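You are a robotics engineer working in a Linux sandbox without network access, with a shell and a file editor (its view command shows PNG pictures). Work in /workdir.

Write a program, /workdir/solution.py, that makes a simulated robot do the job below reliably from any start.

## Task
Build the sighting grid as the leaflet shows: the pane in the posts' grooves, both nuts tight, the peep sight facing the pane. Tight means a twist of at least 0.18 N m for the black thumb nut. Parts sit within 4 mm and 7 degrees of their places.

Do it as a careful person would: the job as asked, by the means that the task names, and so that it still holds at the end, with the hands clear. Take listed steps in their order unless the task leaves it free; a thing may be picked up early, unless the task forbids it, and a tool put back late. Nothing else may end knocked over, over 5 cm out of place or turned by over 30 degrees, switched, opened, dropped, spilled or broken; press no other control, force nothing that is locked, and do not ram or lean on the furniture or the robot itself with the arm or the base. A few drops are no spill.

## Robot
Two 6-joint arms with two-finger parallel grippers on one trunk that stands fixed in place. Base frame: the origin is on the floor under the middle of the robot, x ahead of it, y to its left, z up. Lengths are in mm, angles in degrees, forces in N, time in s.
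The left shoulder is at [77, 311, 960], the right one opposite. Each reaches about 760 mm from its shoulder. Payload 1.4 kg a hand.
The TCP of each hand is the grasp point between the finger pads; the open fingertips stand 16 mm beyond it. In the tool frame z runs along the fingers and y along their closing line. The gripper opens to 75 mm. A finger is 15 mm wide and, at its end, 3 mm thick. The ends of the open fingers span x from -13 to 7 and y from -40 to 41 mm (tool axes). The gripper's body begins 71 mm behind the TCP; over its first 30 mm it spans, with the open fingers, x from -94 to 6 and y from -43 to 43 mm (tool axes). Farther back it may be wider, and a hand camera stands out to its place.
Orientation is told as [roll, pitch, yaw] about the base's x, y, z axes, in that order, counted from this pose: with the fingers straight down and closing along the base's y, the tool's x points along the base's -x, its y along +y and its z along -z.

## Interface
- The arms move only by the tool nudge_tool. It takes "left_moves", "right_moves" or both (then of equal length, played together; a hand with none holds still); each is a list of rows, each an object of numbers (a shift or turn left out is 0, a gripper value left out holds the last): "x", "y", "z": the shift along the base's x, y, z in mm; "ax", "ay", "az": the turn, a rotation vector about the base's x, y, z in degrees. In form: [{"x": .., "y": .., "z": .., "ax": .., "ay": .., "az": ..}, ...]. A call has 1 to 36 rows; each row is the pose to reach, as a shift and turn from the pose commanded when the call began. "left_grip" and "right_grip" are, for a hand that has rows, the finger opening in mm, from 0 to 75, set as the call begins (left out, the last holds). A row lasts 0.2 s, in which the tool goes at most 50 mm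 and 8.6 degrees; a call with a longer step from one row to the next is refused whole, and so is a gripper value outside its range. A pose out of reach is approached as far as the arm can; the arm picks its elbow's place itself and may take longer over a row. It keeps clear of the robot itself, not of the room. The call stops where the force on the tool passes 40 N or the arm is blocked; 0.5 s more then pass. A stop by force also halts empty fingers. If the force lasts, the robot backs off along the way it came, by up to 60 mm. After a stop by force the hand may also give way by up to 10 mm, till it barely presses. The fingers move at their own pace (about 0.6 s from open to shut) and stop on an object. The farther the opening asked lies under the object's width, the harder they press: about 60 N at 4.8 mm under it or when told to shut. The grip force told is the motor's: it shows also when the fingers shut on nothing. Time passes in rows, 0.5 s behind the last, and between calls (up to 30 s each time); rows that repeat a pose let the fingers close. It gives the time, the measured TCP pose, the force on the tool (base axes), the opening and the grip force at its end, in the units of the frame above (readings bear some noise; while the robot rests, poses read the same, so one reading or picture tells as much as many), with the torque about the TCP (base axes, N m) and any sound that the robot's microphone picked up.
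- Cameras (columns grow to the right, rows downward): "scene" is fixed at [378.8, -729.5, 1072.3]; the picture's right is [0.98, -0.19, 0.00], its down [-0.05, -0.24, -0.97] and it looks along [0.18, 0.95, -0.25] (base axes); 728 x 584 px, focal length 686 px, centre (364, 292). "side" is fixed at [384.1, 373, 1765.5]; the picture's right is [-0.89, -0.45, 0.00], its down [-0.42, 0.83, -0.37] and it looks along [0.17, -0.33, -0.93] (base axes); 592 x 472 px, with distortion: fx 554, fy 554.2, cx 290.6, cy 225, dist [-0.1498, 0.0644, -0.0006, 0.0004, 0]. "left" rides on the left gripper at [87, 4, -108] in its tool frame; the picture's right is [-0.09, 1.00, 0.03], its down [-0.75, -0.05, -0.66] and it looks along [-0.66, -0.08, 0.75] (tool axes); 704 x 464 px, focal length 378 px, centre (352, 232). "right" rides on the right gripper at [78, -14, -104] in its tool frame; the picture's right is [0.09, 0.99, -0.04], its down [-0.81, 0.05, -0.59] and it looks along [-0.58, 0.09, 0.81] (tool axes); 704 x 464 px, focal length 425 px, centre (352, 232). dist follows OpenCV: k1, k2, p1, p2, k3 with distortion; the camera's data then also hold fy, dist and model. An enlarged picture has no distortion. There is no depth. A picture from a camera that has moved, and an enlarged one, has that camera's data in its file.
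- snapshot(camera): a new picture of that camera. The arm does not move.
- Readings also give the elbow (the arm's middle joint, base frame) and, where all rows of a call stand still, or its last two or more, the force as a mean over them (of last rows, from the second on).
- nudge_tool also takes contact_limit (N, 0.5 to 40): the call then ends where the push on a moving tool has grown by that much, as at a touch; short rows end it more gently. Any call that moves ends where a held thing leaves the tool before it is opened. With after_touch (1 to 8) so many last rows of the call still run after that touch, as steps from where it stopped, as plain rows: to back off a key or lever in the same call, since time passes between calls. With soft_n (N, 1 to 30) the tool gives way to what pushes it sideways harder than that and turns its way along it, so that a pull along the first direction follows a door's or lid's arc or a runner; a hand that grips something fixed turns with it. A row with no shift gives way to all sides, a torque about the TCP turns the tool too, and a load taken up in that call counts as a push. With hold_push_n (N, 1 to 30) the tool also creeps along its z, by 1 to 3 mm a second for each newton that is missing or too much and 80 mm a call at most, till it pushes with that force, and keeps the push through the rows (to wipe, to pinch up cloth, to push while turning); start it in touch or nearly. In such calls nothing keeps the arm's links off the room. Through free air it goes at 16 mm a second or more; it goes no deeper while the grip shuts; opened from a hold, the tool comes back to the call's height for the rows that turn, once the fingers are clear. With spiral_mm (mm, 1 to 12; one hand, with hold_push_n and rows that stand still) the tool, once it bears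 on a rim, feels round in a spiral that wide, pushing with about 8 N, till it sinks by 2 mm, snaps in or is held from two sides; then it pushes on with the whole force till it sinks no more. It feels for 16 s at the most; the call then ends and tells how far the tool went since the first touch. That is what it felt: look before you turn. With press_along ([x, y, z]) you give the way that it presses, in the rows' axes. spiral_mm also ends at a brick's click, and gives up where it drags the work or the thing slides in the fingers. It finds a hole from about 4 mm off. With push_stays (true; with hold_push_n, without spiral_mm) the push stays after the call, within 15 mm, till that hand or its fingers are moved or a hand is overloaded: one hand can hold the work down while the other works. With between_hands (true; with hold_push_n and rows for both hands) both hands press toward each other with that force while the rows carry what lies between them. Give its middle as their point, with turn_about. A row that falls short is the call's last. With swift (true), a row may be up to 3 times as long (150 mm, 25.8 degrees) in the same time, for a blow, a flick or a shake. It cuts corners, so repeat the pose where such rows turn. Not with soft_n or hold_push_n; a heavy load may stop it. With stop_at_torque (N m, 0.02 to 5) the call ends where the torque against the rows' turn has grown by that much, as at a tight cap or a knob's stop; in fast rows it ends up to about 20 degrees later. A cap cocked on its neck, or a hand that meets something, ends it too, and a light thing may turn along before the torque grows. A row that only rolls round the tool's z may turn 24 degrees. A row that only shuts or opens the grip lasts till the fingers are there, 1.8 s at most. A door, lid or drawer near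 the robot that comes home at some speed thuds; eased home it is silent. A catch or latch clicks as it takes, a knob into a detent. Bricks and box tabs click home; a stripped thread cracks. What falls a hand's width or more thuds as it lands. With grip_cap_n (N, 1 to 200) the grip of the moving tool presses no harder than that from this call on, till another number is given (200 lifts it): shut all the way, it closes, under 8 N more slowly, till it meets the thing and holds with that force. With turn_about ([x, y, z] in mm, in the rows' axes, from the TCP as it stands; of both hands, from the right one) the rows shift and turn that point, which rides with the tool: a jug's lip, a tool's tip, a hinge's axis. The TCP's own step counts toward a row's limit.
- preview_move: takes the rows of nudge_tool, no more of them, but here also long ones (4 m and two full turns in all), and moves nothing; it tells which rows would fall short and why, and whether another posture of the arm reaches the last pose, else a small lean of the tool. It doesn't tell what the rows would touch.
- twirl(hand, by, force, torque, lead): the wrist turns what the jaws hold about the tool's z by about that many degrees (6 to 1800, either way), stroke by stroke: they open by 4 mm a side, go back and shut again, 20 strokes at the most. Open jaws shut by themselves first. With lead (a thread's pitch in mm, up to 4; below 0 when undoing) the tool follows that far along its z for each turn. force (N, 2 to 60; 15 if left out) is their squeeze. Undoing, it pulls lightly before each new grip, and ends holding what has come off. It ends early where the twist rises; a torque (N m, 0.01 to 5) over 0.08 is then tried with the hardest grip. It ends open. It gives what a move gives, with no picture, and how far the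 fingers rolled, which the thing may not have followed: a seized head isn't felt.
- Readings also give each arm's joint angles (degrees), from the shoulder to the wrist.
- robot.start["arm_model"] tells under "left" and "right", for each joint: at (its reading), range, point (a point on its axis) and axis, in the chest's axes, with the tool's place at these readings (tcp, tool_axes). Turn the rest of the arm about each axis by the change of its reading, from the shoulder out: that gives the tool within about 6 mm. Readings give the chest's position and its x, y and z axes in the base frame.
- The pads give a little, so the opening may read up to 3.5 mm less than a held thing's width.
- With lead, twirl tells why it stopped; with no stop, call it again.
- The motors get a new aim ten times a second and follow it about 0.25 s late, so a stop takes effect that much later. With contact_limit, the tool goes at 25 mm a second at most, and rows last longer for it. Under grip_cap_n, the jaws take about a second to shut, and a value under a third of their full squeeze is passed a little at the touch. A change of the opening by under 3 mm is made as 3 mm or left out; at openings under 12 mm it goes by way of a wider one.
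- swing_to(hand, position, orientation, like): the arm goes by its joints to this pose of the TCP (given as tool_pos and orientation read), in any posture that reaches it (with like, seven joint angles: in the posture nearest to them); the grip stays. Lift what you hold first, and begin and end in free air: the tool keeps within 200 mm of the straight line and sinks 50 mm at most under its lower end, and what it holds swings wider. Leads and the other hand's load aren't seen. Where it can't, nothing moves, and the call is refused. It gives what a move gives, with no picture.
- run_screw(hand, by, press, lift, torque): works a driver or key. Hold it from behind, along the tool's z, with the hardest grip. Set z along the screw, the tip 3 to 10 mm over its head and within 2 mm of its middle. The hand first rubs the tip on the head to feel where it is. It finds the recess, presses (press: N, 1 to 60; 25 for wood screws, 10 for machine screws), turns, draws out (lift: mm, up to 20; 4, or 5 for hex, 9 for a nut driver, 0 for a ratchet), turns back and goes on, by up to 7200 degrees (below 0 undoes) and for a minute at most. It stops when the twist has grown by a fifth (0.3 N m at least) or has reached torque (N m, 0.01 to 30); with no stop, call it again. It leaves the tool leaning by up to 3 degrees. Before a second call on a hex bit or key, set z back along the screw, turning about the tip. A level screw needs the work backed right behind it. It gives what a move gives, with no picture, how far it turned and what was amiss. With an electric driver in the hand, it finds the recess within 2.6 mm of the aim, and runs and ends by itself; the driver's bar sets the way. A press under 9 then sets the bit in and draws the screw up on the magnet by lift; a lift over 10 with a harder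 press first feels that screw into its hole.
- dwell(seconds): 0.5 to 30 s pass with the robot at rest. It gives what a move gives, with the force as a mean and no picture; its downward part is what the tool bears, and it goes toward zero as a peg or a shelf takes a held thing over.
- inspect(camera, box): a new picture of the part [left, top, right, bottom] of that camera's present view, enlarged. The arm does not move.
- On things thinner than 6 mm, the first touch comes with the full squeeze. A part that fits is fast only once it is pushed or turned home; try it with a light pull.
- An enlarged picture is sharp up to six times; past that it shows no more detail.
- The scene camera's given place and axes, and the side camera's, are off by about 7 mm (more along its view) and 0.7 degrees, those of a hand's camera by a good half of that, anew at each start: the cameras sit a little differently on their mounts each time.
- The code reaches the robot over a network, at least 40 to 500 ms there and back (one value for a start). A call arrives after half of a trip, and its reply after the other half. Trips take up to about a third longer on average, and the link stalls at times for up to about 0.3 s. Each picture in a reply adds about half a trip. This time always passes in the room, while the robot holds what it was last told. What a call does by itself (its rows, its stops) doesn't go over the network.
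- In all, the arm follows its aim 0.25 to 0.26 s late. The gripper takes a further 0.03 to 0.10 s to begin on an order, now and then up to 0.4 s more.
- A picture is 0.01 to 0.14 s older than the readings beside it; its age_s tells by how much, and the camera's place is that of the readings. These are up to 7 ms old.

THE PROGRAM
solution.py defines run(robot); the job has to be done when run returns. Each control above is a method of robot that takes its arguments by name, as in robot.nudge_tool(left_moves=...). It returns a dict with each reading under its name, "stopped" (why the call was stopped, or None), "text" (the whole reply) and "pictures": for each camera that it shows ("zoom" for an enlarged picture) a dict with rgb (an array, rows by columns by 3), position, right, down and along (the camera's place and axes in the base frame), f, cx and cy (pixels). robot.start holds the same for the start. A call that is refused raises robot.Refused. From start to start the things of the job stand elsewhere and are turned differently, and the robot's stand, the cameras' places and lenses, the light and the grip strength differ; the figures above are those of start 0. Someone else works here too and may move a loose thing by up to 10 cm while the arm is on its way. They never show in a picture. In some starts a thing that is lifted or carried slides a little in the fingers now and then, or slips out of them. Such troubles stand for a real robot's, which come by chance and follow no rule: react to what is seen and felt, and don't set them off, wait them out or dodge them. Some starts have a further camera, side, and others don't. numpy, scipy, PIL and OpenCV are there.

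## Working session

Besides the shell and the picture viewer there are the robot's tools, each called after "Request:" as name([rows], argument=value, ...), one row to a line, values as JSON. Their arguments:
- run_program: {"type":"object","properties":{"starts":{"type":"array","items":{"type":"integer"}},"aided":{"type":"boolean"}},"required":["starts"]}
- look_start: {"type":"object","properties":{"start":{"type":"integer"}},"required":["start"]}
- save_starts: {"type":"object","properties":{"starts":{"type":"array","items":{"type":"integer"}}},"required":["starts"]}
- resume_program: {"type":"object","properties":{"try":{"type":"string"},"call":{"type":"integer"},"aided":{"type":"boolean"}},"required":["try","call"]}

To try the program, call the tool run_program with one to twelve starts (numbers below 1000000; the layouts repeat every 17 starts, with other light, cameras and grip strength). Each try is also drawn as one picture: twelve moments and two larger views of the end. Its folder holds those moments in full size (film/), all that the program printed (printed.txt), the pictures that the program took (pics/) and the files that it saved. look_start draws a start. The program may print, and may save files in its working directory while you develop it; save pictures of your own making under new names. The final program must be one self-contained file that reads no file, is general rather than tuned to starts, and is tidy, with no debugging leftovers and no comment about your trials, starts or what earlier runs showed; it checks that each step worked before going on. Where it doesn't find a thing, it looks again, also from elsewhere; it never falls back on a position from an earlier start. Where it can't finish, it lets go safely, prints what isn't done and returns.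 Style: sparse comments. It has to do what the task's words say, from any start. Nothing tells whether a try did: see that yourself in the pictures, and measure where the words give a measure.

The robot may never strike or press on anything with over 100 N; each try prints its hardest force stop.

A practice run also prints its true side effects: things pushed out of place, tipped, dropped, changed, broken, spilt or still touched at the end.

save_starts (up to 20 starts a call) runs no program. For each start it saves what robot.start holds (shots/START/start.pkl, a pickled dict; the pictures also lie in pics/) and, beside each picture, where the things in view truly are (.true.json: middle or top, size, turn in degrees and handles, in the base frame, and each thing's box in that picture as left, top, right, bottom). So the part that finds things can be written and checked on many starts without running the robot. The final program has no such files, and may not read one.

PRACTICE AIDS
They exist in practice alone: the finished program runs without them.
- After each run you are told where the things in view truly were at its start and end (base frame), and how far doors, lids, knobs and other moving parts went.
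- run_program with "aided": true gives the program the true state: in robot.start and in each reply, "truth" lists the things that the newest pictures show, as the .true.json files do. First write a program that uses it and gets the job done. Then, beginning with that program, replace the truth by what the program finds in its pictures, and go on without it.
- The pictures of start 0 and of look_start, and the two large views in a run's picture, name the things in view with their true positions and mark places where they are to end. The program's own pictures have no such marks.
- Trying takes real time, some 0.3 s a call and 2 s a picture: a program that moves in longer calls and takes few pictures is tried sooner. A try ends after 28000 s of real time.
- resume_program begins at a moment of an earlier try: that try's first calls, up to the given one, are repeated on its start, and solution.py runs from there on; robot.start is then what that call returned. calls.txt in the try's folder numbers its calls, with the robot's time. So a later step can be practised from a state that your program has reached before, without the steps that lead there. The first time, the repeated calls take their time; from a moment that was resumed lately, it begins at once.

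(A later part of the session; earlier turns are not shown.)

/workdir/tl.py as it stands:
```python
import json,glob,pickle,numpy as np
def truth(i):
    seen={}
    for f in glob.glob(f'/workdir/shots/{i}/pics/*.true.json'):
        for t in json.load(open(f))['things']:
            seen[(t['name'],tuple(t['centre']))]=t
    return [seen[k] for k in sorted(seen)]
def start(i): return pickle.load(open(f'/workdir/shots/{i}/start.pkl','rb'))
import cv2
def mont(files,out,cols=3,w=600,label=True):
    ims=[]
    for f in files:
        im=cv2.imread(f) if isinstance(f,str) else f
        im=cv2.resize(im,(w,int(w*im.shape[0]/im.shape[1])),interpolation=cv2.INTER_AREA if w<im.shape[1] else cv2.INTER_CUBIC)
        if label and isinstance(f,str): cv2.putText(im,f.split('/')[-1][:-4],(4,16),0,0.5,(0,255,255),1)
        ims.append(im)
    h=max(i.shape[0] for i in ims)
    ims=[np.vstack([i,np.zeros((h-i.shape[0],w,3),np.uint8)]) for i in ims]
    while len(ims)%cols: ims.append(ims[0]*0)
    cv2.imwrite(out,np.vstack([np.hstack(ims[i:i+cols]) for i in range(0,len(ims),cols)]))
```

```bash
cd /workdir; python3 -c "
from tl import *
np.set_printoptions(precision=2,suppress=True,linewidth=200)
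ab={'grid frame base':'B','grooved post':'P','grid pane':'G','top rail':'R','sight stem':'S','peep sight':'E','black thumb nut':'N'}
for i in [0,17,34,1,18,9,26]:
    T=truth(i); s=start(i)
    print(i,'z',T[0]['foot_top_z'][0],' '.join(f\"{ab[t['name']]}({t['centre'][0]:.0f},{t['centre'][1]:.0f},{t['yaw']:.0f})\" for t in T if t['name'] in ab))
for i in range(0,35):
    s=start(i); P=s['pictures']
    print(i,P['scene']['position'].round(),P['scene']['f'],'dist' in P['scene'],P['side']['position'].round() if 'side' in P else None, P['left']['f'],P['right']['f'], 'dist' in P['left'])
for i in (0,1,2):
  for h in ('left','right'):
    m=start(i)['arm_model'][h]; P=np.array(m['point']); A=np.array(m['axis']); R=np.array(m['tool_axes']); t=np.array(m['tcp'])
    s_=np.linalg.lstsq(np.c_[A[5],-A[6]],P[6]-P[5],rcond=None)[0]; W=P[5]+s_[0]*A[5]
    u=P[3]-P[1]; f=P[4]-P[3]; d=W-P[4]; rad=np.cross(A[1],[0,0,1])
    ang=lambda v: np.degrees(np.arctan2(v@rad,v[2]))
    q=m['at']
    print(h,P[0],np.array([np.linalg.norm((P[1]-P[0])[:2]),np.linalg.norm(u),np.linalg.norm(f),np.linalg.norm(d)]),R@(t-W),R.T@(t-W),np.array([ang(u)-q[1],ang(f)-q[1]-q[3],(ang(d)-q[1]-q[3]-q[4]+180)%360-180,(W-P[1])@A[1]]))
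"

```

```text
0 z 739.0 N(438,-181,132) N(519,-119,-179) B(639,56,-96) G(671,230,169) P(644,-119,-94) P(706,-121,-169) E(464,234,82) S(590,362,-43) R(470,10,-90)
17 z 739.0 N(438,-181,132) N(519,-119,-179) B(639,56,-96) G(671,230,169) P(644,-119,-94) P(706,-121,-169) E(464,234,82) S(590,362,-43) R(470,10,-90)
34 z 748.0 N(334,-89,87) N(436,-102,136) B(644,-64,-141) G(789,36,124) P(524,-191,-139) P(567,-236,146) E(646,186,37) S(826,187,-88) R(493,23,-135)
1 z 735.0 N(228,-233,-17) N(342,-300,54) B(432,0,-97) G(448,-192,-16) P(365,156,165) P(427,152,9) E(230,59,-57) S(257,134,79) R(263,-72,-90)
18 z 745.0 N(228,-233,-17) N(342,-300,54) B(432,0,-97) G(448,-192,-16) P(365,156,165) P(427,152,9) E(230,59,-57) S(257,134,79) R(263,-72,-90)
9 z 748.0 N(379,-325,143) N(398,-233,-34) B(476,-81,-106) G(540,-270,7) P(432,87,-95) P(492,71,173) E(697,195,11) S(636,-76,64) R(339,108,-102)
26 z 740.0 N(379,-325,143) N(398,-233,-34) B(476,-81,-106) G(540,-270,7) P(432,87,-95) P(492,71,173) E(697,195,11) S(636,-76,64) R(339,108,-102)
0 [ 379. -730. 1072.] 685.9 False [ 384.  373. 1766.] 377.9 425.4 False
1 [ -15. -789. 1158.] 771.4 False [ 497. -150. 2056.] 361.0 392.3 False
2 [ 230.  902. 1046.] 694.6 False [ -80. -220. 2018.] 363.4 396.5 False
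3 [  271. -1143.  1105.] 802.3 False [  97.  -66. 1742.] 376.5 360.5 False
4 [ -190. -1081.  1156.] 802.3 False [ 212.  300. 1770.] 406.6 381.8 False
5 [   8. -647. 1245.] 670.0 False [ 135.  197. 1765.] 343.1 377.0 False
6 [ 113.  720. 1052.] 802.3 False [ 711.  -19. 2051.] 367.2 366.9 False
7 [ 224.  683. 1141.] 787.2 False [ -85. -305. 2005.] 426.3 351.6 False
8 [ -76.  816. 1077.] 656.5 False [ 627.  514. 2017.] 387.6 357.2 False
9 [ 331.  789. 1094.] 597.6 False [ 632. -182. 1738.] 388.1 361.2 False
10 [ 275.  747. 1223.] 714.4 False [ 109.  210. 2028.] 387.2 432.2 False
11 [ 131.  923. 1105.] 802.3 False [ 184.  275. 1766.] 402.3 358.7 False
12 [ 126. 1083. 1344.] 802.3 False [ 598.  112. 1701.] 394.9 357.9 False
13 [  34. -651. 1108.] 661.2 False [ 164.  198. 1764.] 411.6 344.1 False
14 [ 703. -635. 1133.] 780.4 False [ 220.  108. 1761.] 393.6 406.2 False
15 [ -43.  864. 1146.] 694.5 False [ 642.  116. 1730.] 412.0 425.9 False
16 [   15. -1189.  1183.] 802.3 False [ 379.   79. 2051.] 396.1 376.4 False
17 [ 188. -962. 1380.] 802.3 False [ 415. -140. 1755.] 434.3 415.3 False
18 [ -13. -805. 1115.] 727.1 False [ 723. -212. 1992.] 361.8 398.6 False
19 [   6.  846. 1107.] 779.4 False [ 470.  251. 2083.] 416.7 350.7 False
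20 [ 420.  830. 1124.] 649.0 False [ 142. -176. 1729.] 369.2 355.0 False
21 [ 128. -910. 1145.] 802.3 False [ 456. -132. 2104.] 380.1 425.3 False
22 [ 100. -734. 1107.] 766.2 False [ 476.  -48. 1805.] 375.7 347.1 False
23 [ 166.  732. 1103.] 800.9 False [ 483.  183. 1708.] 376.3 353.2 False
24 [  18. -797. 1236.] 720.8 False [  57.  102. 1684.] 362.8 357.8 False
25 [ -96.  780. 1148.] 653.9 False [ 281.  151. 1743.] 408.3 409.4 False
26 [ 484.  870. 1249.] 719.0 False [ 528.  -42. 1800.] 413.2 401.0 False
27 [  34. -676. 1157.] 802.3 False [ 630.  -58. 1666.] 389.6 407.1 False
28 [   2.  718. 1160.] 763.8 False [ 524.   87. 1737.] 399.0 385.1 False
29 [ 114. -754. 1205.] 802.3 False [ 255.   69. 1746.] 422.5 362.4 False
30 [  59. 1156. 1128.] 802.3 False [ 695. -165. 2057.] 373.1 352.5 False
31 [ 434.  742. 1232.] 736.1 False [ 519.   66. 1687.] 373.5 397.2 False
32 [   6.  891. 1152.] 672.7 False [  64.   79. 2097.] 388.9 378.5 False
33 [  78. -842. 1136.] 802.3 False [  54.  -56. 2033.] 407.7 394.4 False
34 [ 778.  788. 1128.] 686.9 False [ 512.  222. 1726.] 356.5 371.9 False
left [ 60.  300.  -40.9] [ 20.02 264.02 252.22  73.97] [ 43.98   0.07 166.4 ] [ 45.11   0.07 166.09] [  0.   -13.76   0.04   0.06]
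right [  60.  -300.   -40.9] [ 20.   264.   252.27  73.95] [ 44.    -0.04 166.29] [ 45.77  -0.03 165.81] [ -0.01 -13.76  -0.01  -0.  ]
left [ 60.  300.  -40.9] [ 20.01 264.01 252.23  74.  ] [ 43.97   0.04 166.36] [ 42.82   0.04 166.66] [  0.   -13.76   0.01  -0.04]
right [  60.  -300.   -40.9] [ 19.98 263.98 252.28  73.98] [ 44.01   0.06 166.3 ] [ 46.     0.08 165.76] [  0.01 -13.76   0.05  -0.07]
left [ 60.  300.  -40.9] [ 19.99 264.   252.21  74.06] [ 44.08  -0.05 166.28] [ 40.56  -0.01 167.17] [  0.   -13.77  -0.05   0.12]
right [  60.  -300.   -40.9] [ 20.01 264.02 252.22  74.04] [ 43.98  -0.01 166.25] [ 42.26  -0.03 166.69] [  0.01 -13.75   0.03   0.  ]
```

Request:
save_starts(starts=[35,36,37,38,39,40,41,42,43,44,45,46,47,48,49,50,51,68,85,102])

```text
shots/35: start.pkl, pics/000_scene.true.json, pics/000_right.true.json, pics/000_left.true.json, pics/000_side.true.json
shots/36: start.pkl, pics/000_scene.true.json, pics/000_right.true.json, pics/000_left.true.json, pics/000_side.true.json
shots/37: start.pkl, pics/000_scene.true.json, pics/000_right.true.json, pics/000_left.true.json, pics/000_side.true.json
shots/38: start.pkl, pics/000_scene.true.json, pics/000_right.true.json, pics/000_left.true.json, pics/000_side.true.json
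shots/39: start.pkl, pics/000_scene.true.json, pics/000_right.true.json, pics/000_left.true.json, pics/000_side.true.json
shots/40: start.pkl, pics/000_scene.true.json, pics/000_right.true.json, pics/000_left.true.json, pics/000_side.true.json
shots/41: start.pkl, pics/000_scene.true.json, pics/000_right.true.json, pics/000_left.true.json, pics/000_side.true.json
shots/42: start.pkl, pics/000_scene.true.json, pics/000_right.true.json, pics/000_left.true.json, pics/000_side.true.json
shots/43: start.pkl, pics/000_scene.true.json, pics/000_right.true.json, pics/000_left.true.json, pics/000_side.true.json
shots/44: start.pkl, pics/000_scene.true.json, pics/000_right.true.json, pics/000_left.true.json, pics/000_side.true.json
shots/45: start.pkl, pics/000_scene.true.json, pics/000_right.true.json, pics/000_left.true.json, pics/000_side.true.json
shots/46: start.pkl, pics/000_scene.true.json, pics/000_right.true.json, pics/000_left.true.json, pics/000_side.true.json
shots/47: start.pkl, pics/000_scene.true.json, pics/000_right.true.json, pics/000_left.true.json, pics/000_side.true.json
shots/48: start.pkl, pics/000_scene.true.json, pics/000_right.true.json, pics/000_left.true.json, pics/000_side.true.json
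shots/49: start.pkl, pics/000_scene.true.json, pics/000_right.true.json, pics/000_left.true.json, pics/000_side.true.json
shots/50: start.pkl, pics/000_scene.true.json, pics/000_right.true.json, pics/000_left.true.json, pics/000_side.true.json
shots/51: start.pkl, pics/000_scene.true.json, pics/000_right.true.json, pics/000_left.true.json, pics/000_side.true.json
shots/68: start.pkl, pics/000_scene.true.json, pics/000_right.true.json, pics/000_left.true.json, pics/000_side.true.json
shots/85: start.pkl, pics/000_scene.true.json, pics/000_right.true.json, pics/000_left.true.json, pics/000_side.true.json
shots/102: start.pkl, pics/000_scene.true.json, pics/000_right.true.json, pics/000_left.true.json, pics/000_side.true.json
```

Request:
save_starts(starts=[170000,170001,170002,170003,170004,170005,170006,170007,170008,170009,170010,170011,170012,170013,170014,170015,170016,170017,170034,170051])

```text
shots/170000: start.pkl, pics/000_scene.true.json, pics/000_right.true.json, pics/000_left.true.json, pics/000_side.true.json
shots/170001: start.pkl, pics/000_scene.true.json, pics/000_right.true.json, pics/000_left.true.json, pics/000_side.true.json
shots/170002: start.pkl, pics/000_scene.true.json, pics/000_right.true.json, pics/000_left.true.json, pics/000_side.true.json
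shots/170003: start.pkl, pics/000_scene.true.json, pics/000_right.true.json, pics/000_left.true.json, pics/000_side.true.json
shots/170004: start.pkl, pics/000_scene.true.json, pics/000_right.true.json, pics/000_left.true.json, pics/000_side.true.json
shots/170005: start.pkl, pics/000_scene.true.json, pics/000_right.true.json, pics/000_left.true.json, pics/000_side.true.json
shots/170006: start.pkl, pics/000_scene.true.json, pics/000_right.true.json, pics/000_left.true.json, pics/000_side.true.json
shots/170007: start.pkl, pics/000_scene.true.json, pics/000_right.true.json, pics/000_left.true.json, pics/000_side.true.json
shots/170008: start.pkl, pics/000_scene.true.json, pics/000_right.true.json, pics/000_left.true.json, pics/000_side.true.json
shots/170009: start.pkl, pics/000_scene.true.json, pics/000_right.true.json, pics/000_left.true.json, pics/000_side.true.json
shots/170010: start.pkl, pics/000_scene.true.json, pics/000_right.true.json, pics/000_left.true.json, pics/000_side.true.json
shots/170011: start.pkl, pics/000_scene.true.json, pics/000_right.true.json, pics/000_left.true.json, pics/000_side.true.json
shots/170012: start.pkl, pics/000_scene.true.json, pics/000_right.true.json, pics/000_left.true.json, pics/000_side.true.json
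shots/170013: start.pkl, pics/000_scene.true.json, pics/000_right.true.json, pics/000_left.true.json, pics/000_side.true.json
shots/170014: start.pkl, pics/000_scene.true.json, pics/000_right.true.json, pics/000_left.true.json, pics/000_side.true.json
shots/170015: start.pkl, pics/000_scene.true.json, pics/000_right.true.json, pics/000_left.true.json, pics/000_side.true.json
shots/170016: start.pkl, pics/000_scene.true.json, pics/000_right.true.json, pics/000_left.true.json, pics/000_side.true.json
shots/170017: start.pkl, pics/000_scene.true.json, pics/000_right.true.json, pics/000_left.true.json, pics/000_side.true.json
shots/170034: start.pkl, pics/000_scene.true.json, pics/000_right.true.json, pics/000_left.true.json, pics/000_side.true.json
shots/170051: start.pkl, pics/000_scene.true.json, pics/000_right.true.json, pics/000_left.true.json, pics/000_side.true.json
```

```bash
cd /workdir; python3 -c "
from tl import *
import os
ids=sorted(int(d) for d in os.listdir('shots'))
for k in range(17):
    o=''
    for i in ids:
        if i%17==k:
            T=truth(i); s=start(i); b=[t for t in T if t['name']=='grid frame base'][0]
            o+=f\" {i}:({b['centre'][0]:.0f},{b['centre'][1]:.0f},{b['yaw']:.0f},z{b['foot_top_z'][0]:.0f}){'' if 'side' in s['pictures'] else 'NOSIDE'}\"
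    print(o)
"; df -h /workdir | tail -1

```

```text
 0:(639,56,-96,z739) 17:(639,56,-96,z739) 34:(644,-64,-141,z748) 51:(539,59,-96,z738) 68:(639,56,-96,z747) 85:(539,59,-96,z733) 102:(639,56,-96,z746) 170000:(639,56,-96,z744) 170017:(539,59,-96,z736) 170034:(539,59,-96,z733) 170051:(639,56,-96,z743)
 1:(432,0,-97,z735) 18:(432,0,-97,z745) 35:(432,0,-97,z747) 170001:(432,0,-97,z738)
 2:(411,34,-90,z742) 19:(411,34,-90,z741) 36:(411,34,-90,z746) 170002:(411,34,-90,z733)
 3:(370,143,-89,z746) 20:(370,143,-89,z744) 37:(370,143,-89,z747) 170003:(370,143,-89,z746)
 4:(542,-91,-104,z737) 21:(542,-91,-104,z734) 38:(542,-91,-104,z735) 170004:(542,-91,-104,z747)
 5:(484,-19,84,z745) 22:(484,-19,84,z744) 39:(484,-19,84,z734) 170005:(484,-19,84,z738)
 6:(551,4,-106,z742) 23:(551,4,-106,z740) 40:(551,4,-106,z742) 170006:(551,4,-106,z734)
 7:(396,36,-88,z740) 24:(396,36,-88,z747) 41:(396,36,-88,z733) 170007:(396,36,-88,z742)
 8:(435,157,-69,z741) 25:(435,157,-69,z731) 42:(435,157,-69,z742) 170008:(435,157,-69,z736)
 9:(476,-81,-106,z748) 26:(476,-81,-106,z740) 43:(476,-81,-106,z739) 170009:(476,-81,-106,z737)
 10:(457,-3,-95,z741) 27:(457,-3,-95,z739) 44:(457,-3,-95,z732) 170010:(457,-3,-95,z735)
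 11:(493,-19,-77,z743) 28:(493,-19,-77,z735) 45:(493,-19,-77,z746) 170011:(493,-19,-77,z741)
 12:(403,-57,-91,z750) 29:(403,-57,-91,z741) 46:(403,-57,-91,z738) 170012:(403,-57,-91,z749)
 13:(480,27,-92,z746) 30:(480,27,-92,z734) 47:(480,27,-92,z746) 170013:(480,27,-92,z738)
 14:(455,-41,-84,z744) 31:(455,-41,-84,z732) 48:(455,-41,-84,z739) 170014:(455,-41,-84,z737)
 15:(489,113,-73,z739) 32:(489,113,-73,z749) 49:(489,113,-73,z743) 170015:(489,113,-73,z734)
 16:(426,-97,72,z743) 33:(426,-97,72,z742) 50:(426,-97,72,z747) 170016:(426,-97,72,z741)
/dev/vda        252G  1.9G   80G   3% /
```

```bash
cd /workdir; cat > solution.py <<'E'
import numpy as np, time, pickle, os
def run(robot):
    log=[]
    print(os.getcwd(), os.cpu_count(), [m for m in dir(robot) if m[0]!='_'])
    def mv(rows,**k):
        t=time.time()
        r=robot.nudge_tool(right_moves=rows,**k)
        log.append((rows,{a:b for a,b in r.items() if a!='pictures'}))
        print(rows[-1],r['clock'],r['right_tool_pos'],r['right_orientation'],r['right_ft_force'],r['right_ft_torque'],list(r.get('pictures',{})),round(time.time()-t,1))
        return r
    r=mv([{'x':10*i,'y':-8*i,'z':-4*i} for i in range(1,9)])
    txt=r['text'],list(r.keys())
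    for ax in 'xyz':
        for s in (1,1,1,1,1,1,-1,-1,-1,-1,-1,-1):
            mv([{ax:s*1.5}])
    for ax in ('ax','ay','az'):
        for s in (1,1,1,1,-1,-1,-1,-1):
            mv([{ax:s*1.0}])
    print(txt)
    print(robot.preview_move(right_moves=[{'x':10},{'x':400}]))
    r=robot.snapshot(camera='right'); print(r['text'],r.keys())
    r=robot.dwell(seconds=0.5); print(r['text'],r.keys())
    print('.'*1800)
E
```

```text
(no output)
```

Request:
run_program(starts=[1])

```text
start 1: the program ran to its end; ended at 51 s after 64 calls; force stops 0; side effects: none; picture: runs/007_start1/film.png
truly, at the start (base frame, mm): grid frame base middle [432.0, 0.0, 746.0], turned -97.0 degrees; grooved post middle [365.0, 156.0, 818.0], turned 165.0 degrees; grooved post middle [427.0, 152.0, 818.0], turned 9.0 degrees; grid pane middle [448.0, -192.0, 793.0], turned -16.0 degrees; top rail middle [263.0, -72.0, 743.0], turned -90.0 degrees; sight stem middle [257.0, 134.0, 762.0], turned 79.0 degrees; peep sight middle [230.0, 59.0, 757.0], turned -57.0 degrees; black thumb nut middle [342.0, -300.0, 743.0], turned 54.0 degrees; black thumb nut middle [228.0, -233.0, 743.0], turned -17.0 degrees; post holder middle [427.0, 152.0, 746.0], turned -93.0 degrees; pane holder middle [448.0, -190.0, 747.0], turned -106.0 degrees; wooden palm middle [454.0, 304.0, 783.0], turned -126.0 degrees; thick thumb middle [280.0, 362.0, 763.0], turned -73.0 degrees; brass column middle [451.0, -377.0, 812.0], turned -85.0 degrees; prism arm middle [257.0, -380.0, 750.0], turned -130.0 degrees; column holder middle [451.0, -377.0, 749.0], turned -85.0 degrees
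truly, at the end (base frame, mm): grid frame base middle [432.0, 0.0, 746.0], turned -97.0 degrees; grooved post middle [365.0, 156.0, 818.0], turned 165.0 degrees; grooved post middle [427.0, 152.0, 818.0], turned 9.0 degrees; grid pane middle [448.0, -192.0, 793.0], turned -16.0 degrees; top rail middle [263.0, -72.0, 743.0], turned -90.0 degrees; sight stem middle [257.0, 134.0, 762.0], turned 79.0 degrees; peep sight middle [230.0, 59.0, 757.0], turned -57.0 degrees; black thumb nut middle [342.0, -300.0, 743.0], turned 54.0 degrees; black thumb nut middle [228.0, -233.0, 743.0], turned -17.0 degrees; pane holder middle [448.0, -190.0, 747.0], turned -106.0 degrees; post holder middle [427.0, 152.0, 746.0], turned -93.0 degrees; brass column middle [451.0, -377.0, 812.0], turned -85.0 degrees; column holder middle [451.0, -377.0, 749.0], turned -85.0 degrees; wooden palm middle [454.0, 304.0, 783.0], turned -126.0 degrees; thick thumb middle [280.0, 362.0, 763.0], turned -73.0 degrees; prism arm middle [257.0, -380.0, 750.0], turned -130.0 degrees
ght_ft_torque: [0.02, 0.09, 0.06]
right_opening: 75.0
right_gripper_force: 0.1
right_joint angles: [17.2, 28.8, 0.0, 75.3, 77.3, 88.4, 15.8]
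right_elbow: [200.9, -256.9, 1190.7]
chest position: [-0.1, -0.1, 959.8]
chest axes: [[1.0, 0.0, 0.0], [0.0, 1.0, 0.0], [0.0, 0.0, 1.0]] dict_keys(['stopped', 'text', 'clock', 'left_tool_pos', 'left_orientation', 'left_ft_force', 'left_mean force', 'left_ft_torque', 'left_opening', 'left_gripper_force', 'left_joint angles', 'left_elbow', 'right_tool_pos', 'right_orientation', 'right_ft_force', 'right_mean force', 'right_ft_torque', 'right_opening', 'right_gripper_force', 'right_joint angles', 'right_elbow', 'chest position', 'chest axes', 'pictures'])
........................................................................................................................................................................................................................................................................................................................................................................................................................................................................................................................................................................................................................................................................................................................................................................................................................................................................................................................................................................................................................................................................................................................................................................................................................................................................................................................................................................................................................................................................................................................................................................................................................................................................................................................................................................................................................................................................
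```

```bash
cd /workdir; cat $(ls -d runs/* | tail -1)/printed.txt | cut -c1-2500 | grep -v '^\.\.\.'
```

```text
/workdir/runs/007_start1 2 ['Refused', 'start']
{'x': 80, 'y': -64, 'z': -32} 2.2 [381.6, -180.4, 960.1] [0.4, 0.9, 0.1] [-8.1, -1.7, -2.9] [-0.05, 0.06, -0.11] [] 1.0
{'x': 1.5} 3.0 [383.7, -180.5, 960.2] [0.5, 0.7, 0.6] [-6.8, -1.4, -2.9] [-0.03, 0.06, -0.07] [] 0.3
{'x': 1.5} 3.8 [385.8, -179.8, 960.2] [0.5, 0.5, 0.6] [-8.9, -0.7, -2.4] [-0.03, 0.04, -0.06] [] 0.3
{'x': 1.5} 4.5 [389.3, -179.1, 960.4] [0.6, 0.2, 0.6] [-8.7, -1.2, -2.8] [-0.04, 0.01, -0.05] [] 0.3
{'x': 1.5} 5.3 [392.1, -178.9, 960.9] [0.7, -0.1, 0.6] [-7.9, -0.9, -1.9] [0.0, -0.01, -0.07] [] 0.3
{'x': 1.5} 6.1 [394.0, -178.5, 960.5] [0.8, -0.2, 0.6] [-8.4, -1.8, -2.8] [0.01, -0.07, -0.04] [] 0.6
{'x': 1.5} 6.9 [395.6, -178.3, 960.1] [0.8, -0.3, 0.6] [-7.9, -1.3, -3.0] [0.0, -0.06, -0.06] [] 0.3
{'x': -1.5} 7.7 [396.1, -178.6, 960.3] [0.8, -0.4, 0.6] [-5.6, -0.9, -1.7] [-0.03, -0.04, -0.04] [] 0.3
{'x': -1.5} 8.4 [396.0, -178.6, 960.5] [0.8, -0.4, 0.6] [-2.4, -0.4, -0.7] [0.0, -0.06, -0.04] [] 0.4
{'x': -1.5} 9.2 [396.2, -178.5, 960.5] [0.8, -0.4, 0.6] [1.4, 0.2, 1.1] [-0.05, 0.02, -0.05] [] 0.4
{'x': -1.5} 10.0 [394.5, -179.0, 959.0] [0.7, -0.1, 0.6] [4.1, 1.0, 2.0] [0.01, 0.04, -0.03] [] 0.4
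{'x': -1.5} 10.9 [392.7, -179.4, 957.1] [0.6, 0.4, 0.6] [4.2, 2.5, 1.9] [-0.05, 0.01, -0.04] [] 0.3
{'x': -1.5} 11.6 [391.2, -179.6, 956.0] [0.5, 0.7, 0.6] [4.0, 1.0, 2.4] [-0.01, 0.0, -0.03] [] 0.6
{'y': 1.5} 12.4 [391.0, -178.9, 956.2] [0.5, 0.8, 0.7] [3.3, 1.2, 1.0] [-0.04, -0.01, 0.01] [] 0.4
{'y': 1.5} 13.2 [390.9, -178.5, 956.1] [0.5, 0.8, 0.8] [4.2, 0.8, 0.9] [-0.04, 0.08, 0.03] [] 0.3
{'y': 1.5} 14.0 [390.7, -178.2, 956.1] [0.5, 0.8, 0.8] [2.8, 0.7, 0.4] [-0.04, 0.0, 0.01] [] 0.4
{'y': 1.5} 14.8 [390.5, -178.0, 956.1] [0.5, 0.8, 0.9] [-0.6, -0.9, -0.4] [-0.02, 0.02, 0.03] [] 0.4
{'y': 1.5} 15.5 [390.5, -177.8, 956.1] [0.5, 0.8, 0.9] [0.5, -0.9, -0.6] [-0.01, 0.04, 0.07] [] 0.4
{'y': 1.5} 16.3 [390.4, -177.3, 956.0] [0.5, 0.8, 0.9] [1.0, -1.0, -0.3] [-0.01, 0.03, 0.03] [] 0.4
{'y': -1.5} 17.1 [390.5, -177.3, 956.0] [0.5, 0.8, 0.9] [1.9, -0.9, 0.7] [-0.05, 0.02, 0.05] [] 0.5
{'y': -1.5} 17.9 [390.6, -177.5, 956.0] [0.5, 0.8, 0.9] [2.7, 0.3, 0.7] [0.0, 0.02, 0.05] [] 0.3
{'y': -1.5} 18.7 [390.6, -177.7, 956.0] [0.5, 0.8, 0.8] [4.4, 1.7, 1.5] [-0.04, 0.0, 0.05] [] 0.3
{'y': -1.5} 19.5 [390.8, -178.5, 956.0] [0.5, 0.8, 0.7] [4.4, 1.3, 1.1] [-0.02, 0.07, 0.0] [] 0.3
{'y': -1.5} 20.2 [391.0, -179.0, 955.9] [0.5, 0.7, 0.6] [4.8, 2.3, 1.3] [-0.05, 0.07, -0.03] [] 0.4
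{'y': -1.5} 21.0 [391.0, -179.4, 956.0] [0.5, 0.8, 0.6] [5.5, 2.9, 1.8] [-0.04, 0.05, -0.02] [] 0.4
{'z': 1.5} 21.8 [390.8, -179.4, 956.0] [0.5, 0.8, 0.6] [3.8, 1.6, 2.0] [-0.04, -0.03, -0.03] [] 0.3
{'z': 1.5} 22.6 [390.6, -179.5, 956.2] [0.4, 0.8, 0.6] [3.1, 0.8, 0.7] [-0.02, -0.04, -0.07] [] 0.5
{'z': 1.5} 23.4 [390.7, -179.6, 956.2] [0.4, 0.9, 0.6] [1.2, 1.5, -1.0] [-0.02, -0.04, -0.03] [] 0.4
{'z': 1.5} 24.1 [390.6, -179.7, 956.3] [0.4, 0.9, 0.6] [0.6, 0.7, -1.0] [0.02, -0.05, -0.01] [] 0.3
{'z': 1.5} 24.9 [389.6, -180.2, 956.5] [0.4, 1.1, 0.6] [-2.5, -0.5, -1.9] [-0.02, -0.08, -0.08] [] 0.3
{'z': 1.5} 25.7 [388.6, -180.4, 957.4] [0.3, 1.3, 0.6] [-2.1, -0.9, -2.7] [0.02, -0.08, -0.02] [] 0.3
{'z': -1.5} 26.5 [388.7, -180.4, 957.5] [0.3, 1.3, 0.6] [-1.3, 0.0, -2.2] [-0.03, -0.08, -0.04] [] 0.3
{'z': -1.5} 27.3 [389.0, -180.2, 957.4] [0.3, 1.3, 0.6] [1.8, 1.0, -0.3] [-0.02, -0.02, -0.03] [] 0.3
{'z': -1.5} 28.0 [389.3, -180.2, 957.3] [0.3, 1.2, 0.6] [5.2, 1.9, 0.6] [-0.06, 0.02, -0.07] [] 0.5
{'z': -1.5} 28.8 [389.5, -180.2, 957.2] [0.3, 1.2, 0.6] [3.1, 2.1, 1.2] [-0.06, 0.03, -0.04] [] 0.4
{'z': -1.5} 29.6 [389.6, -180.1, 957.2] [0.4, 1.1, 0.6] [4.4, 2.1, 2.1] [0.0, 0.08, -0.02] [] 0.4
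{'z': -1.5} 30.4 [390.2, -179.7, 956.1] [0.4, 1.0, 0.6] [5.4, 3.1, 2.6] [-0.07, 0.08, -0.03] [] 0.4
{'ax': 1.0} 31.2 [389.4, -180.0, 953.3] [0.5, 1.2, 0.6] [6.5, 3.7, 1.8] [-0.09, 0.06, -0.1] [] 0.4
{'ax': 1.0} 31.9 [389.8, -180.7, 951.6] [1.3, 1.4, 0.3] [6.9, 2.8, 2.2] [-0.11, 0.06, -0.08] [] 0.4
{'ax': 1.0} 32.7 [389.7, -179.8, 950.9] [2.3, 1.6, 0.7] [8.3, 3.4, 1.5] [-0.12, 0.07, -0.05] [] 0.4
{'ax': 1.0} 33.5 [389.7, -180.7, 951.1] [3.2, 1.5, 0.6] [6.8, 3.2, 2.7] [-0.15, 0.0, -0.04] [] 0.7
{'ax': -1.0} 34.3 [389.8, -179.9, 951.0] [3.3, 1.5, 0.6] [8.0, 2.2, 1.8] [-0.02, 0.03, -0.06] [] 0.4
{'ax': -1.0} 35.1 [389.3, -179.3, 950.9] [3.1, 1.5, 0.7] [5.2, 0.8, 0.2] [0.07, 0.07, 0.01] [] 0.3
{'ax': -1.0} 35.9 [388.9, -180.2, 950.6] [2.6, 1.5, 0.8] [-0.9, -0.6, -2.3] [0.07, -0.01, 0.05] [] 0.3
{'ax': -1.0} 36.6 [388.8, -182.5, 950.8] [1.5, 1.5, 0.9] [-3.6, -2.0, -3.5] [0.08, -0.06, 0.05] [] 0.4
{'ay': 1.0} 37.4 [389.5, -182.5, 955.1] [1.5, 1.3, 1.0] [-5.3, -2.0, -4.0] [0.06, -0.06, 0.06] [] 0.4
{'ay': 1.0} 38.2 [390.0, -182.3, 960.4] [1.5, 1.3, 1.0] [-7.5, -2.7, -1.7] [0.06, -0.08, 0.06] [] 0.4
{'ay': 1.0} 39.0 [389.9, -182.2, 960.7] [1.4, 2.1, 1.0] [-7.5, -3.1, -2.8] [0.02, -0.05, 0.04] [] 0.6
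{'ay': 1.0} 39.8 [389.7, -182.4, 959.6] [1.1, 3.2, 0.9] [-8.2, -2.8, -2.9] [0.01, -0.08, -0.03] [] 0.4
{'ay': -1.0} 40.5 [389.7, -182.2, 959.8] [1.1, 3.2, 1.0] [0.5, -0.2, -0.2] [-0.06, 0.02, 0.03] [] 0.4
{'ay': -1.0} 41.3 [390.1, -182.3, 957.3] [1.0, 3.1, 1.0] [5.5, 0.9, 1.0] [0.04, 0.11, 0.06] [] 0.4
{'ay': -1.0} 42.1 [389.7, -182.2, 952.3] [1.0, 3.1, 1.0] [8.4, 1.9, 2.5] [0.05, 0.06, 0.03] [] 0.4
{'ay': -1.0} 42.9 [389.5, -182.5, 950.6] [1.1, 2.4, 1.0] [9.6, 0.9, 1.7] [0.07, 0.1, 0.04] [] 0.4
{'az': 1.0} 43.9 [390.5, -181.2, 951.0] [1.2, 1.9, 1.2] [6.2, 0.9, 1.0] [0.05, 0.04, 0.03] [] 0.5
{'az': 1.0} 44.6 [390.8, -181.3, 951.0] [1.2, 1.9, 1.5] [7.2, 1.7, 2.5] [-0.01, 0.06, -0.05] [] 0.6
{'az': 1.0} 45.4 [390.7, -181.5, 951.0] [1.3, 1.8, 2.2] [7.4, 0.6, 0.8] [0.04, 0.04, -0.09] [] 0.3
{'az': 1.0} 46.2 [390.4, -181.4, 951.0] [1.3, 1.8, 3.4] [8.0, 1.4, 1.7] [0.03, 0.04, -0.12] [] 0.3
{'az': -1.0} 47.0 [390.4, -181.5, 951.0] [1.3, 1.8, 3.6] [8.3, 2.1, 2.7] [0.01, 0.08, -0.02] [] 0.4
{'az': -1.0} 47.9 [390.3, -181.7, 950.9] [1.2, 1.8, 3.3] [4.6, 0.6, 1.0] [0.08, 0.03, 0.07] [] 0.4
{'az': -1.0} 48.6 [390.5, -181.0, 951.0] [1.2, 1.8, 2.4] [7.0, 1.5, 2.2] [0.0, 0.09, 0.08] [] 0.4
{'az': -1.0} 49.4 [390.3, -180.5, 951.1] [1.2, 1.9, 1.5] [8.1, 2.0, 1.9] [0.03, 0.07, 0.09] [] 0.4
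("clock: 2.2\nleft_tool_pos: [311.2, 121.7, 954.6]\nleft_orientation: [0.3, -0.2, -0.9]\nleft_ft_force: [0.3, -0.4, -0.1]\nleft_ft_torque: [0.0, -0.01, 0.01]\nleft_opening: 75.0\nleft_gripper_force: 0.0\nleft_joint angles: [31.4, 16.2, 0.0, 91.7, 72.1, 90.4, 30.5]\nleft_elbow: [139.9, 251.0, 1213.1]\nright_tool_pos: [381.6, -180.4, 960.1]\nright_orientation: [0.4, 0.9, 0.1]\nright_ft_force: [-8.1, -1.7, -2.9]\nright_ft_torque: [-0.05, 0.06, -0.11]\nright_opening: 75.0\nright_gripper_force: 0.0\nright_joint angles: [17.8, 25.9, 0.0, 77.3, 77.5, 89.3, 17.7]\nright_elbow: [189.0, -258.9, 1196.7]\nright joints allow a turn about the tool's z of: [100.0, -140.0]\nchest position: [-0.1, -0.1, 959.8]\nchest axes: [[1.0, 0.0, 0.0], [0.0, 1.0, 0.0], [0.0, 0.0, 1.0]]", ['stopped', 'text', 'clock', 'left_tool_pos', 'left_orientation', 'left_ft_force', 'left_ft_torque', 'left_opening', 'left_gripper_force', 'left_joint angles', 'left_elbow', 'right_tool_pos', 'right_orientation', 'right_ft_force', 'right_ft_torque', 'right_opening', 'right_gripper_force', 'right_joint angles', 'right_elbow', "right joints allow a turn about the tool's z of", 'chest position', 'chest axes', 'pictures'])
{'stopped': None, 'text': 'right hand would fall short: row 2 (row 2: joint 4 at its end (1 is at the shoulder); short by 335.0 mm and 0.0 degrees; no clear posture reaches the last pose from here)', 'right hand would fall short': 'row 2 (row 2: joint 4 at its end (1 is at the shoulder); short by 335.0 mm and 0.0 degrees; no clear posture reaches the last pose from here)', 'pictures': {}}
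taken dict_keys(['stopped', 'text', 'taken', 'pictures'])
clock: 50.7
left_tool_pos: [311.2, 121.7, 954.6]
left_orientation: [0.3, -0.2, -0.9]
left_ft_force: [0.4, 1.0, -0.3]
left_mean force: [0.02, -0.03, 0.33]
left_ft_torque: [-0.04, 0.0, -0.03]
left_opening: 75.0
left_gripper_force: 0.0
left_joint angles: [31.4, 16.2, 0.0, 91.7, 72.1, 90.4, 30.5]
left_elbow: [139.9, 251.0, 1213.1]
right_tool_pos: [390.3, -180.4, 951.1]
right_orientation: [1.1, 1.9, 1.3]
right_ft_force: [9.0, 1.6, 1.9]
right_mean force: [8.18, 2.08, 1.93]
right_ft_torque: [0.02, 0.09, 0.06]
right_opening: 75.0
right_gripper_force: 0.1
right_joint angles: [17.2, 28.8, 0.0, 75.3, 77.3, 88.4, 15.8]
right_elbow: [200.9, -256.9, 1190.7]
chest position: [-0.1, -0.1, 959.8]
chest axes: [[1.0, 0.0, 0.0], [0.0, 1.0, 0.0], [0.0, 0.0, 1.0]] dict_keys(['stopped', 'text', 'clock', 'left_tool_pos', 'left_orientation', 'left_ft_force', 'left_mean force', 'left_ft_torque', 'left_opening', 'left_gripper_force', 'left_joint angles', 'left_elbow', 'right_tool_pos', 'right_orientation', 'right_ft_force', 'right_mean force', 'right_ft_torque', 'right_opening', 'right_gripper_force', 'right_joint angles', 'right_elbow', 'chest position', 'chest axes', 'pictures'])
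```

```bash
cd /workdir; mkdir -p src exp
cat > build.sh <<'E'
#!/bin/bash
cd /workdir
python3 - "$@" <<'P'
import sys,glob
parts=[open(f).read().strip('\n') for f in sorted(glob.glob('src/*.py'))]
open('lib.py','w').write('\n\n\n'.join(parts)+'\n')
parts+=[open(f).read().strip('\n') for f in sys.argv[1:]]
open('solution.py','w').write('\n\n\n'.join(parts)+'\n')
P
python3 -m py_compile solution.py
E
chmod +x build.sh
cat > src/10_geom.py <<'E'
"""Builds the sighting grid: posts, pane, top rail, thumb nuts, sight stem and peep sight.

Lengths are in mm and angles in radians. Poses are 4 x 4 matrices in the base frame.
"""
import itertools

import cv2
import numpy as np
from scipy import ndimage
from scipy.spatial.transform import Rotation

DEG = np.pi / 180
UP = np.array([0.0, 0.0, 1.0])


def rot(axis, angle):
    """Rotation matrices about a coordinate axis, for one angle or an array of them."""
    angle = np.asarray(angle, float)
    i, j = (axis + 1) % 3, (axis + 2) % 3
    R = np.zeros(angle.shape + (3, 3))
    R[..., axis, axis] = 1
    R[..., i, i] = R[..., j, j] = np.cos(angle)
    R[..., j, i] = np.sin(angle)
    R[..., i, j] = -np.sin(angle)
    return R


def pose(p=(0, 0, 0), R=np.eye(3)):
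    p, R = np.asarray(p, float), np.asarray(R, float)
    T = np.zeros(np.broadcast_shapes(p.shape[:-1], R.shape[:-2]) + (4, 4))
    T[..., :3, :3], T[..., :3, 3], T[..., 3, 3] = R, p, 1
    return T


def upright(x, y, z, yaw=0.0):
    return pose((x, y, z), rot(2, yaw))


def inv(T):
    Rt = np.swapaxes(T[..., :3, :3], -1, -2)
    return pose(-(Rt @ T[..., :3, 3:])[..., 0], Rt)


def apply(T, points):
    return points @ np.swapaxes(T[..., :3, :3], -1, -2) + T[..., None, :3, 3]


def at(T, point):
    return T[..., :3, :3] @ np.asarray(point, float) + T[..., :3, 3]


def exp_rot(v):
    return cv2.Rodrigues(np.asarray(v, float))[0]


def log_rot(R):
    return Rotation.from_matrix(R).as_rotvec()


def moved(T, step):
    """T shifted by step[:3] and turned about its own origin by step[3:], in the outer frame."""
    return pose(T[:3, 3] + step[:3], exp_rot(step[3:]) @ T[:3, :3])


def step_between(A, B):
    return np.r_[B[:3, 3] - A[:3, 3], log_rot(B[:3, :3] @ A[:3, :3].T)]


def shifted(T, shift):
    return pose(T[..., :3, 3] + shift, T[..., :3, :3])


def yaw_of(T):
    return np.arctan2(T[..., 1, 0], T[..., 0, 0])


def tilt_of(T):
    return np.arccos(np.clip(T[..., 2, 2], -1, 1))


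def wrap(angle, period=2 * np.pi):
    return (angle + period / 2) % period - period / 2


def norm(v):
    return np.linalg.norm(v, axis=-1)


def unit(v):
    return v / np.maximum(norm(v), 1e-9)[..., None]
E
cat > src/15_kin.py <<'E'
class Chain:
    """Kinematics of one arm, with both arms' joints counted in the right arm's sense."""

    def __init__(self, start, side):
        model = start["arm_model"][side]
        joints = [0, 1, 3, 4, 5, 6]
        mirror = 1 if side == "right" else -1
        self.sense = np.array([mirror, 1, 1, 1, mirror, mirror])
        self.zero = np.array([0, 0, 0, 0, 90, 0])
        point, axis = np.array(model["point"])[joints], np.array(model["axis"])[joints]
        ends = self.from_readings(np.array(model["range"]).T)
        self.low, self.high = ends.min(0), ends.max(0)
        wrist = point[4] + axis[4] * ((point[5] - point[4]) @ axis[4])
        upper, fore = point[2] - point[1], point[3] - point[2]
        self.root = np.round(np.r_[point[0, :2], point[1, 2]] + start["chest position"])
        self.offset = norm(point[1, :2] - point[0, :2])
        self.upper, self.fore, self.link = norm(upper), norm(fore), norm(wrist - point[3])
        self.bend = self.from_readings(model["at"])[2] - np.arccos(unit(upper) @ unit(fore))
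        self.tool = np.array(model["tool_axes"]) @ (model["tcp"] - wrist)

    def from_readings(self, angles):
        return (np.asarray(angles, float)[..., [0, 1, 3, 4, 5, 6]] - self.zero) * self.sense * DEG

    def frames(self, q):
        """The frames of the six links and of the tool, stacked along the third last axis."""
        q = np.asarray(q, float)
        steps = [pose(self.root, rot(2, q[..., 0])),
                 pose((self.offset, 0, 0), rot(1, q[..., 1])),
                 pose((0, 0, self.upper), rot(1, q[..., 2] - self.bend)),
                 pose((0, 0, self.fore), rot(1, q[..., 3] + self.bend)),
                 pose((0, 0, self.link), rot(0, q[..., 4])),
                 pose((0, 0, 0), rot(2, q[..., 5])),
                 pose(self.tool)]
        return np.stack(list(itertools.accumulate(steps, np.matmul)), axis=-3)

    def forward(self, q):
        return self.frames(q)[..., 6, :, :]

    def jacobian(self, q):
        F = self.frames(q)
        axes = F[range(6), :3, [2, 1, 1, 1, 0, 2]]
        return np.c_[np.cross(axes, F[6, :3, 3] - F[:6, :3, 3]), axes].T

    def inverse(self, T):
        """Joint angles for tool poses, and the angle they leave to the nearest limit."""
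        R = T[..., :3, :3]
        wrist = T[..., :3, 3] - R @ self.tool - self.root
        turn = np.arctan2(wrist[..., 1], wrist[..., 0])
        L = rot(2, -turn) @ R
        pitch = np.arctan2(L[..., 0, 2], L[..., 2, 2]) % (2 * np.pi)
        lean = -np.arcsin(np.clip(L[..., 1, 2], -1, 1))
        roll = np.arctan2(L[..., 1, 0], L[..., 1, 1])
        out = norm(wrist[..., :2]) - self.offset - self.link * np.sin(pitch)
        up = wrist[..., 2] - self.link * np.cos(pitch)
        cos = (out ** 2 + up ** 2 - self.upper ** 2 - self.fore ** 2) / (2 * self.upper * self.fore)
        elbow = np.arccos(np.clip(cos, -1, 1))
        shoulder = np.arctan2(out, up) - np.arctan2(self.fore * np.sin(elbow), self.upper + self.fore * np.cos(elbow))
        q = np.stack([turn, shoulder, elbow + self.bend, pitch - shoulder - elbow - self.bend, lean, roll], -1)
        room = np.minimum(q - self.low, self.high - q).min(-1)
        return q, np.minimum(room, np.where(cos < 1, elbow, 1 - cos) - 12 * DEG)
E
cat > exp/raw.py <<'E'
import pickle
class Raw:
    def __init__(s, robot, side):
        s.robot, s.side = robot, side
        s.ch = Chain(robot.start, side); s.log=[]
        s.read(robot.start); s.cmd = s.T.copy()
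    def read(s, r):
        s.r = r
        s.T = pose(r[s.side+'_tool_pos'], Rotation.from_euler('xyz', r[s.side+'_orientation'], degrees=True).as_matrix() @ np.diag([-1., 1, -1]))
        s.q = s.ch.inverse(s.T)[0]
    @property
    def qc(s): return s.ch.inverse(s.cmd)[0]
    def play(s, qs, **k):
        qs = list(qs)
        while qs:
            part, qs = qs[:36], qs[36:]
            rows = []
            for q in part:
                d = step_between(s.cmd, s.ch.forward(q))
                rows.append(dict(zip(('x','y','z','ax','ay','az'), map(float, np.r_[d[:3], d[3:]/DEG]))))
            r = s.robot.nudge_tool(**{s.side+'_moves': rows}, **k)
            s.cmd = s.ch.forward(part[-1]); s.read(r)
            s.log.append((np.array(part), {a:b for a,b in r.items() if a!='pictures'}))
            if r['stopped']: print('STOP', r['text'][:600])
    def goto(s, q, **k):
        q0 = s.qc; n = 1
        while True:
            qs = np.linspace(q0, q, n+1); F = s.ch.forward(qs)
            d = np.array([step_between(a, b) for a, b in zip(F, F[1:])])
            if norm(d[:, :3]).max() < 40 and norm(d[:, 3:]).max() < 8*DEG: break
            n += 1
        s.play(qs[1:], **k)
DOWN = np.diag([-1., 1, -1])
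E
cat > exp/e2.py <<'E'
def run(robot):
    rng = np.random.default_rng(1)
    A = {h: Raw(robot, h) for h in ('left', 'right')}
    B = np.array([t for t in robot.start['truth'] if t['name']=='grid frame base'][0]['centre'])
    pics = []
    def park(a):
        sg = 1 if a.side=='left' else -1
        a.goto(np.array([sg*35, 6, 90, 84, 0, 0])*DEG)
    for a in A.values():
        a.goto(a.ch.inverse(shifted(a.T, (0,0,max(0,1000-a.T[2,3]))))[0]); park(a)
    for c in ('scene', 'side'):
        pics.append((c, None, robot.snapshot(camera=c)['pictures'][c]))
        p = robot.start['pictures'][c]; d = B-p['position']; z = d@p['along']
        u, v = p['cx']+p['f']*(d@p['right'])/z, p['cy']+p['f']*(d@p['down'])/z
        for w in (130, 300):
            h = w*p['f']/z
            pics.append((c, None, robot.inspect(camera=c, box=[int(x) for x in (u-h, v-.8*h, u+h, v+.8*h)])['pictures']['zoom']))
    for h, a in A.items():
        n = 0
        while n < 22:
            R = rot(2, rng.uniform(-110,110)*DEG) @ rot(1, rng.uniform(-35, 20)*DEG) @ rot(0, rng.uniform(-25,25)*DEG) @ DOWN
            T = pose((rng.uniform(230, 520), B[1]+rng.uniform(-250,250), rng.uniform(945, 1040)), R)
            q, room = a.ch.inverse(T)
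            d = at(inv(T), B) - (83, 0, -106)
            al = np.array([-.62, 0, .78]); dn = np.array([-.78, 0, -.62])
            if room < 4*DEG or d@al < 0 or abs(d[1]/(d@al)) > .15 or not -.45 < d@dn/(d@al) < .15: continue
            if a.ch.forward(np.linspace(a.qc, q, 20))[:, 2, 3].min() < 940: continue
            n += 1
            a.goto(q); a.play([q]*2)
            pics.append((h, a.log[-1], robot.snapshot(camera=h)['pictures'][h]))
        park(a)
    pickle.dump(dict(start=robot.start, pics=pics, log={h: a.log for h, a in A.items()}), open('data.pkl', 'wb'))
E
./build.sh exp/raw.py exp/e2.py; python3 -c "
from solution import *; from tl import *
np.set_printoptions(precision=2,suppress=True)
for i in (0,1,5):
  s=start(i)
  class R: start=s
  for h in ('left','right'):
    a=Raw(R,h); q=a.ch.from_readings(s['arm_model'][h]['at']); print(a.q/DEG-q/DEG, step_between(a.T,a.ch.forward(q)),a.ch.bend/DEG,a.ch.tool, step_between(a.T,a.ch.forward(a.q)))
"
```

```text
[ 0.   -0.05  0.03  0.01 -0.03 -0.  ] [ 0.22  0.03 -0.1  -0.   -0.   -0.  ] 13.761908152682727 [ 43.98   0.07 166.4 ] [ 0.  0.  0.  0. -0.  0.]
[ 0.02  0.   -0.04  0.05  0.03 -0.02] [ 0.03 -0.   -0.15  0.    0.   -0.  ] 13.74666768778893 [ 44.    -0.04 166.29] [-0. -0.  0. -0.  0.  0.]
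[-0.01 -0.03  0.04 -0.03  0.04  0.01] [ 0.13  0.08 -0.01  0.   -0.    0.  ] 13.757222561757217 [ 43.97   0.03 166.36] [ 0. -0.  0. -0. -0.  0.]
[ 0.   -0.04  0.06 -0.04  0.03 -0.02] [ 0.03  0.13  0.04  0.    0.   -0.  ] 13.772944854747019 [ 44.01   0.06 166.3 ] [ 0. -0.  0. -0.  0.  0.]
[-0.03 -0.01 -0.02  0.   -0.03 -0.06] [-0.12  0.07 -0.15 -0.    0.   -0.  ] 13.763277579977775 [ 44.    -0.02 166.31] [ 0.  0. -0. -0.  0. -0.]
[ 0.01  0.01 -0.05  0.02  0.03 -0.  ] [-0.14 -0.02 -0.12  0.    0.   -0.  ] 13.770349793135024 [ 44.    -0.01 166.34] [-0.  0.  0. -0.  0. -0.]
```

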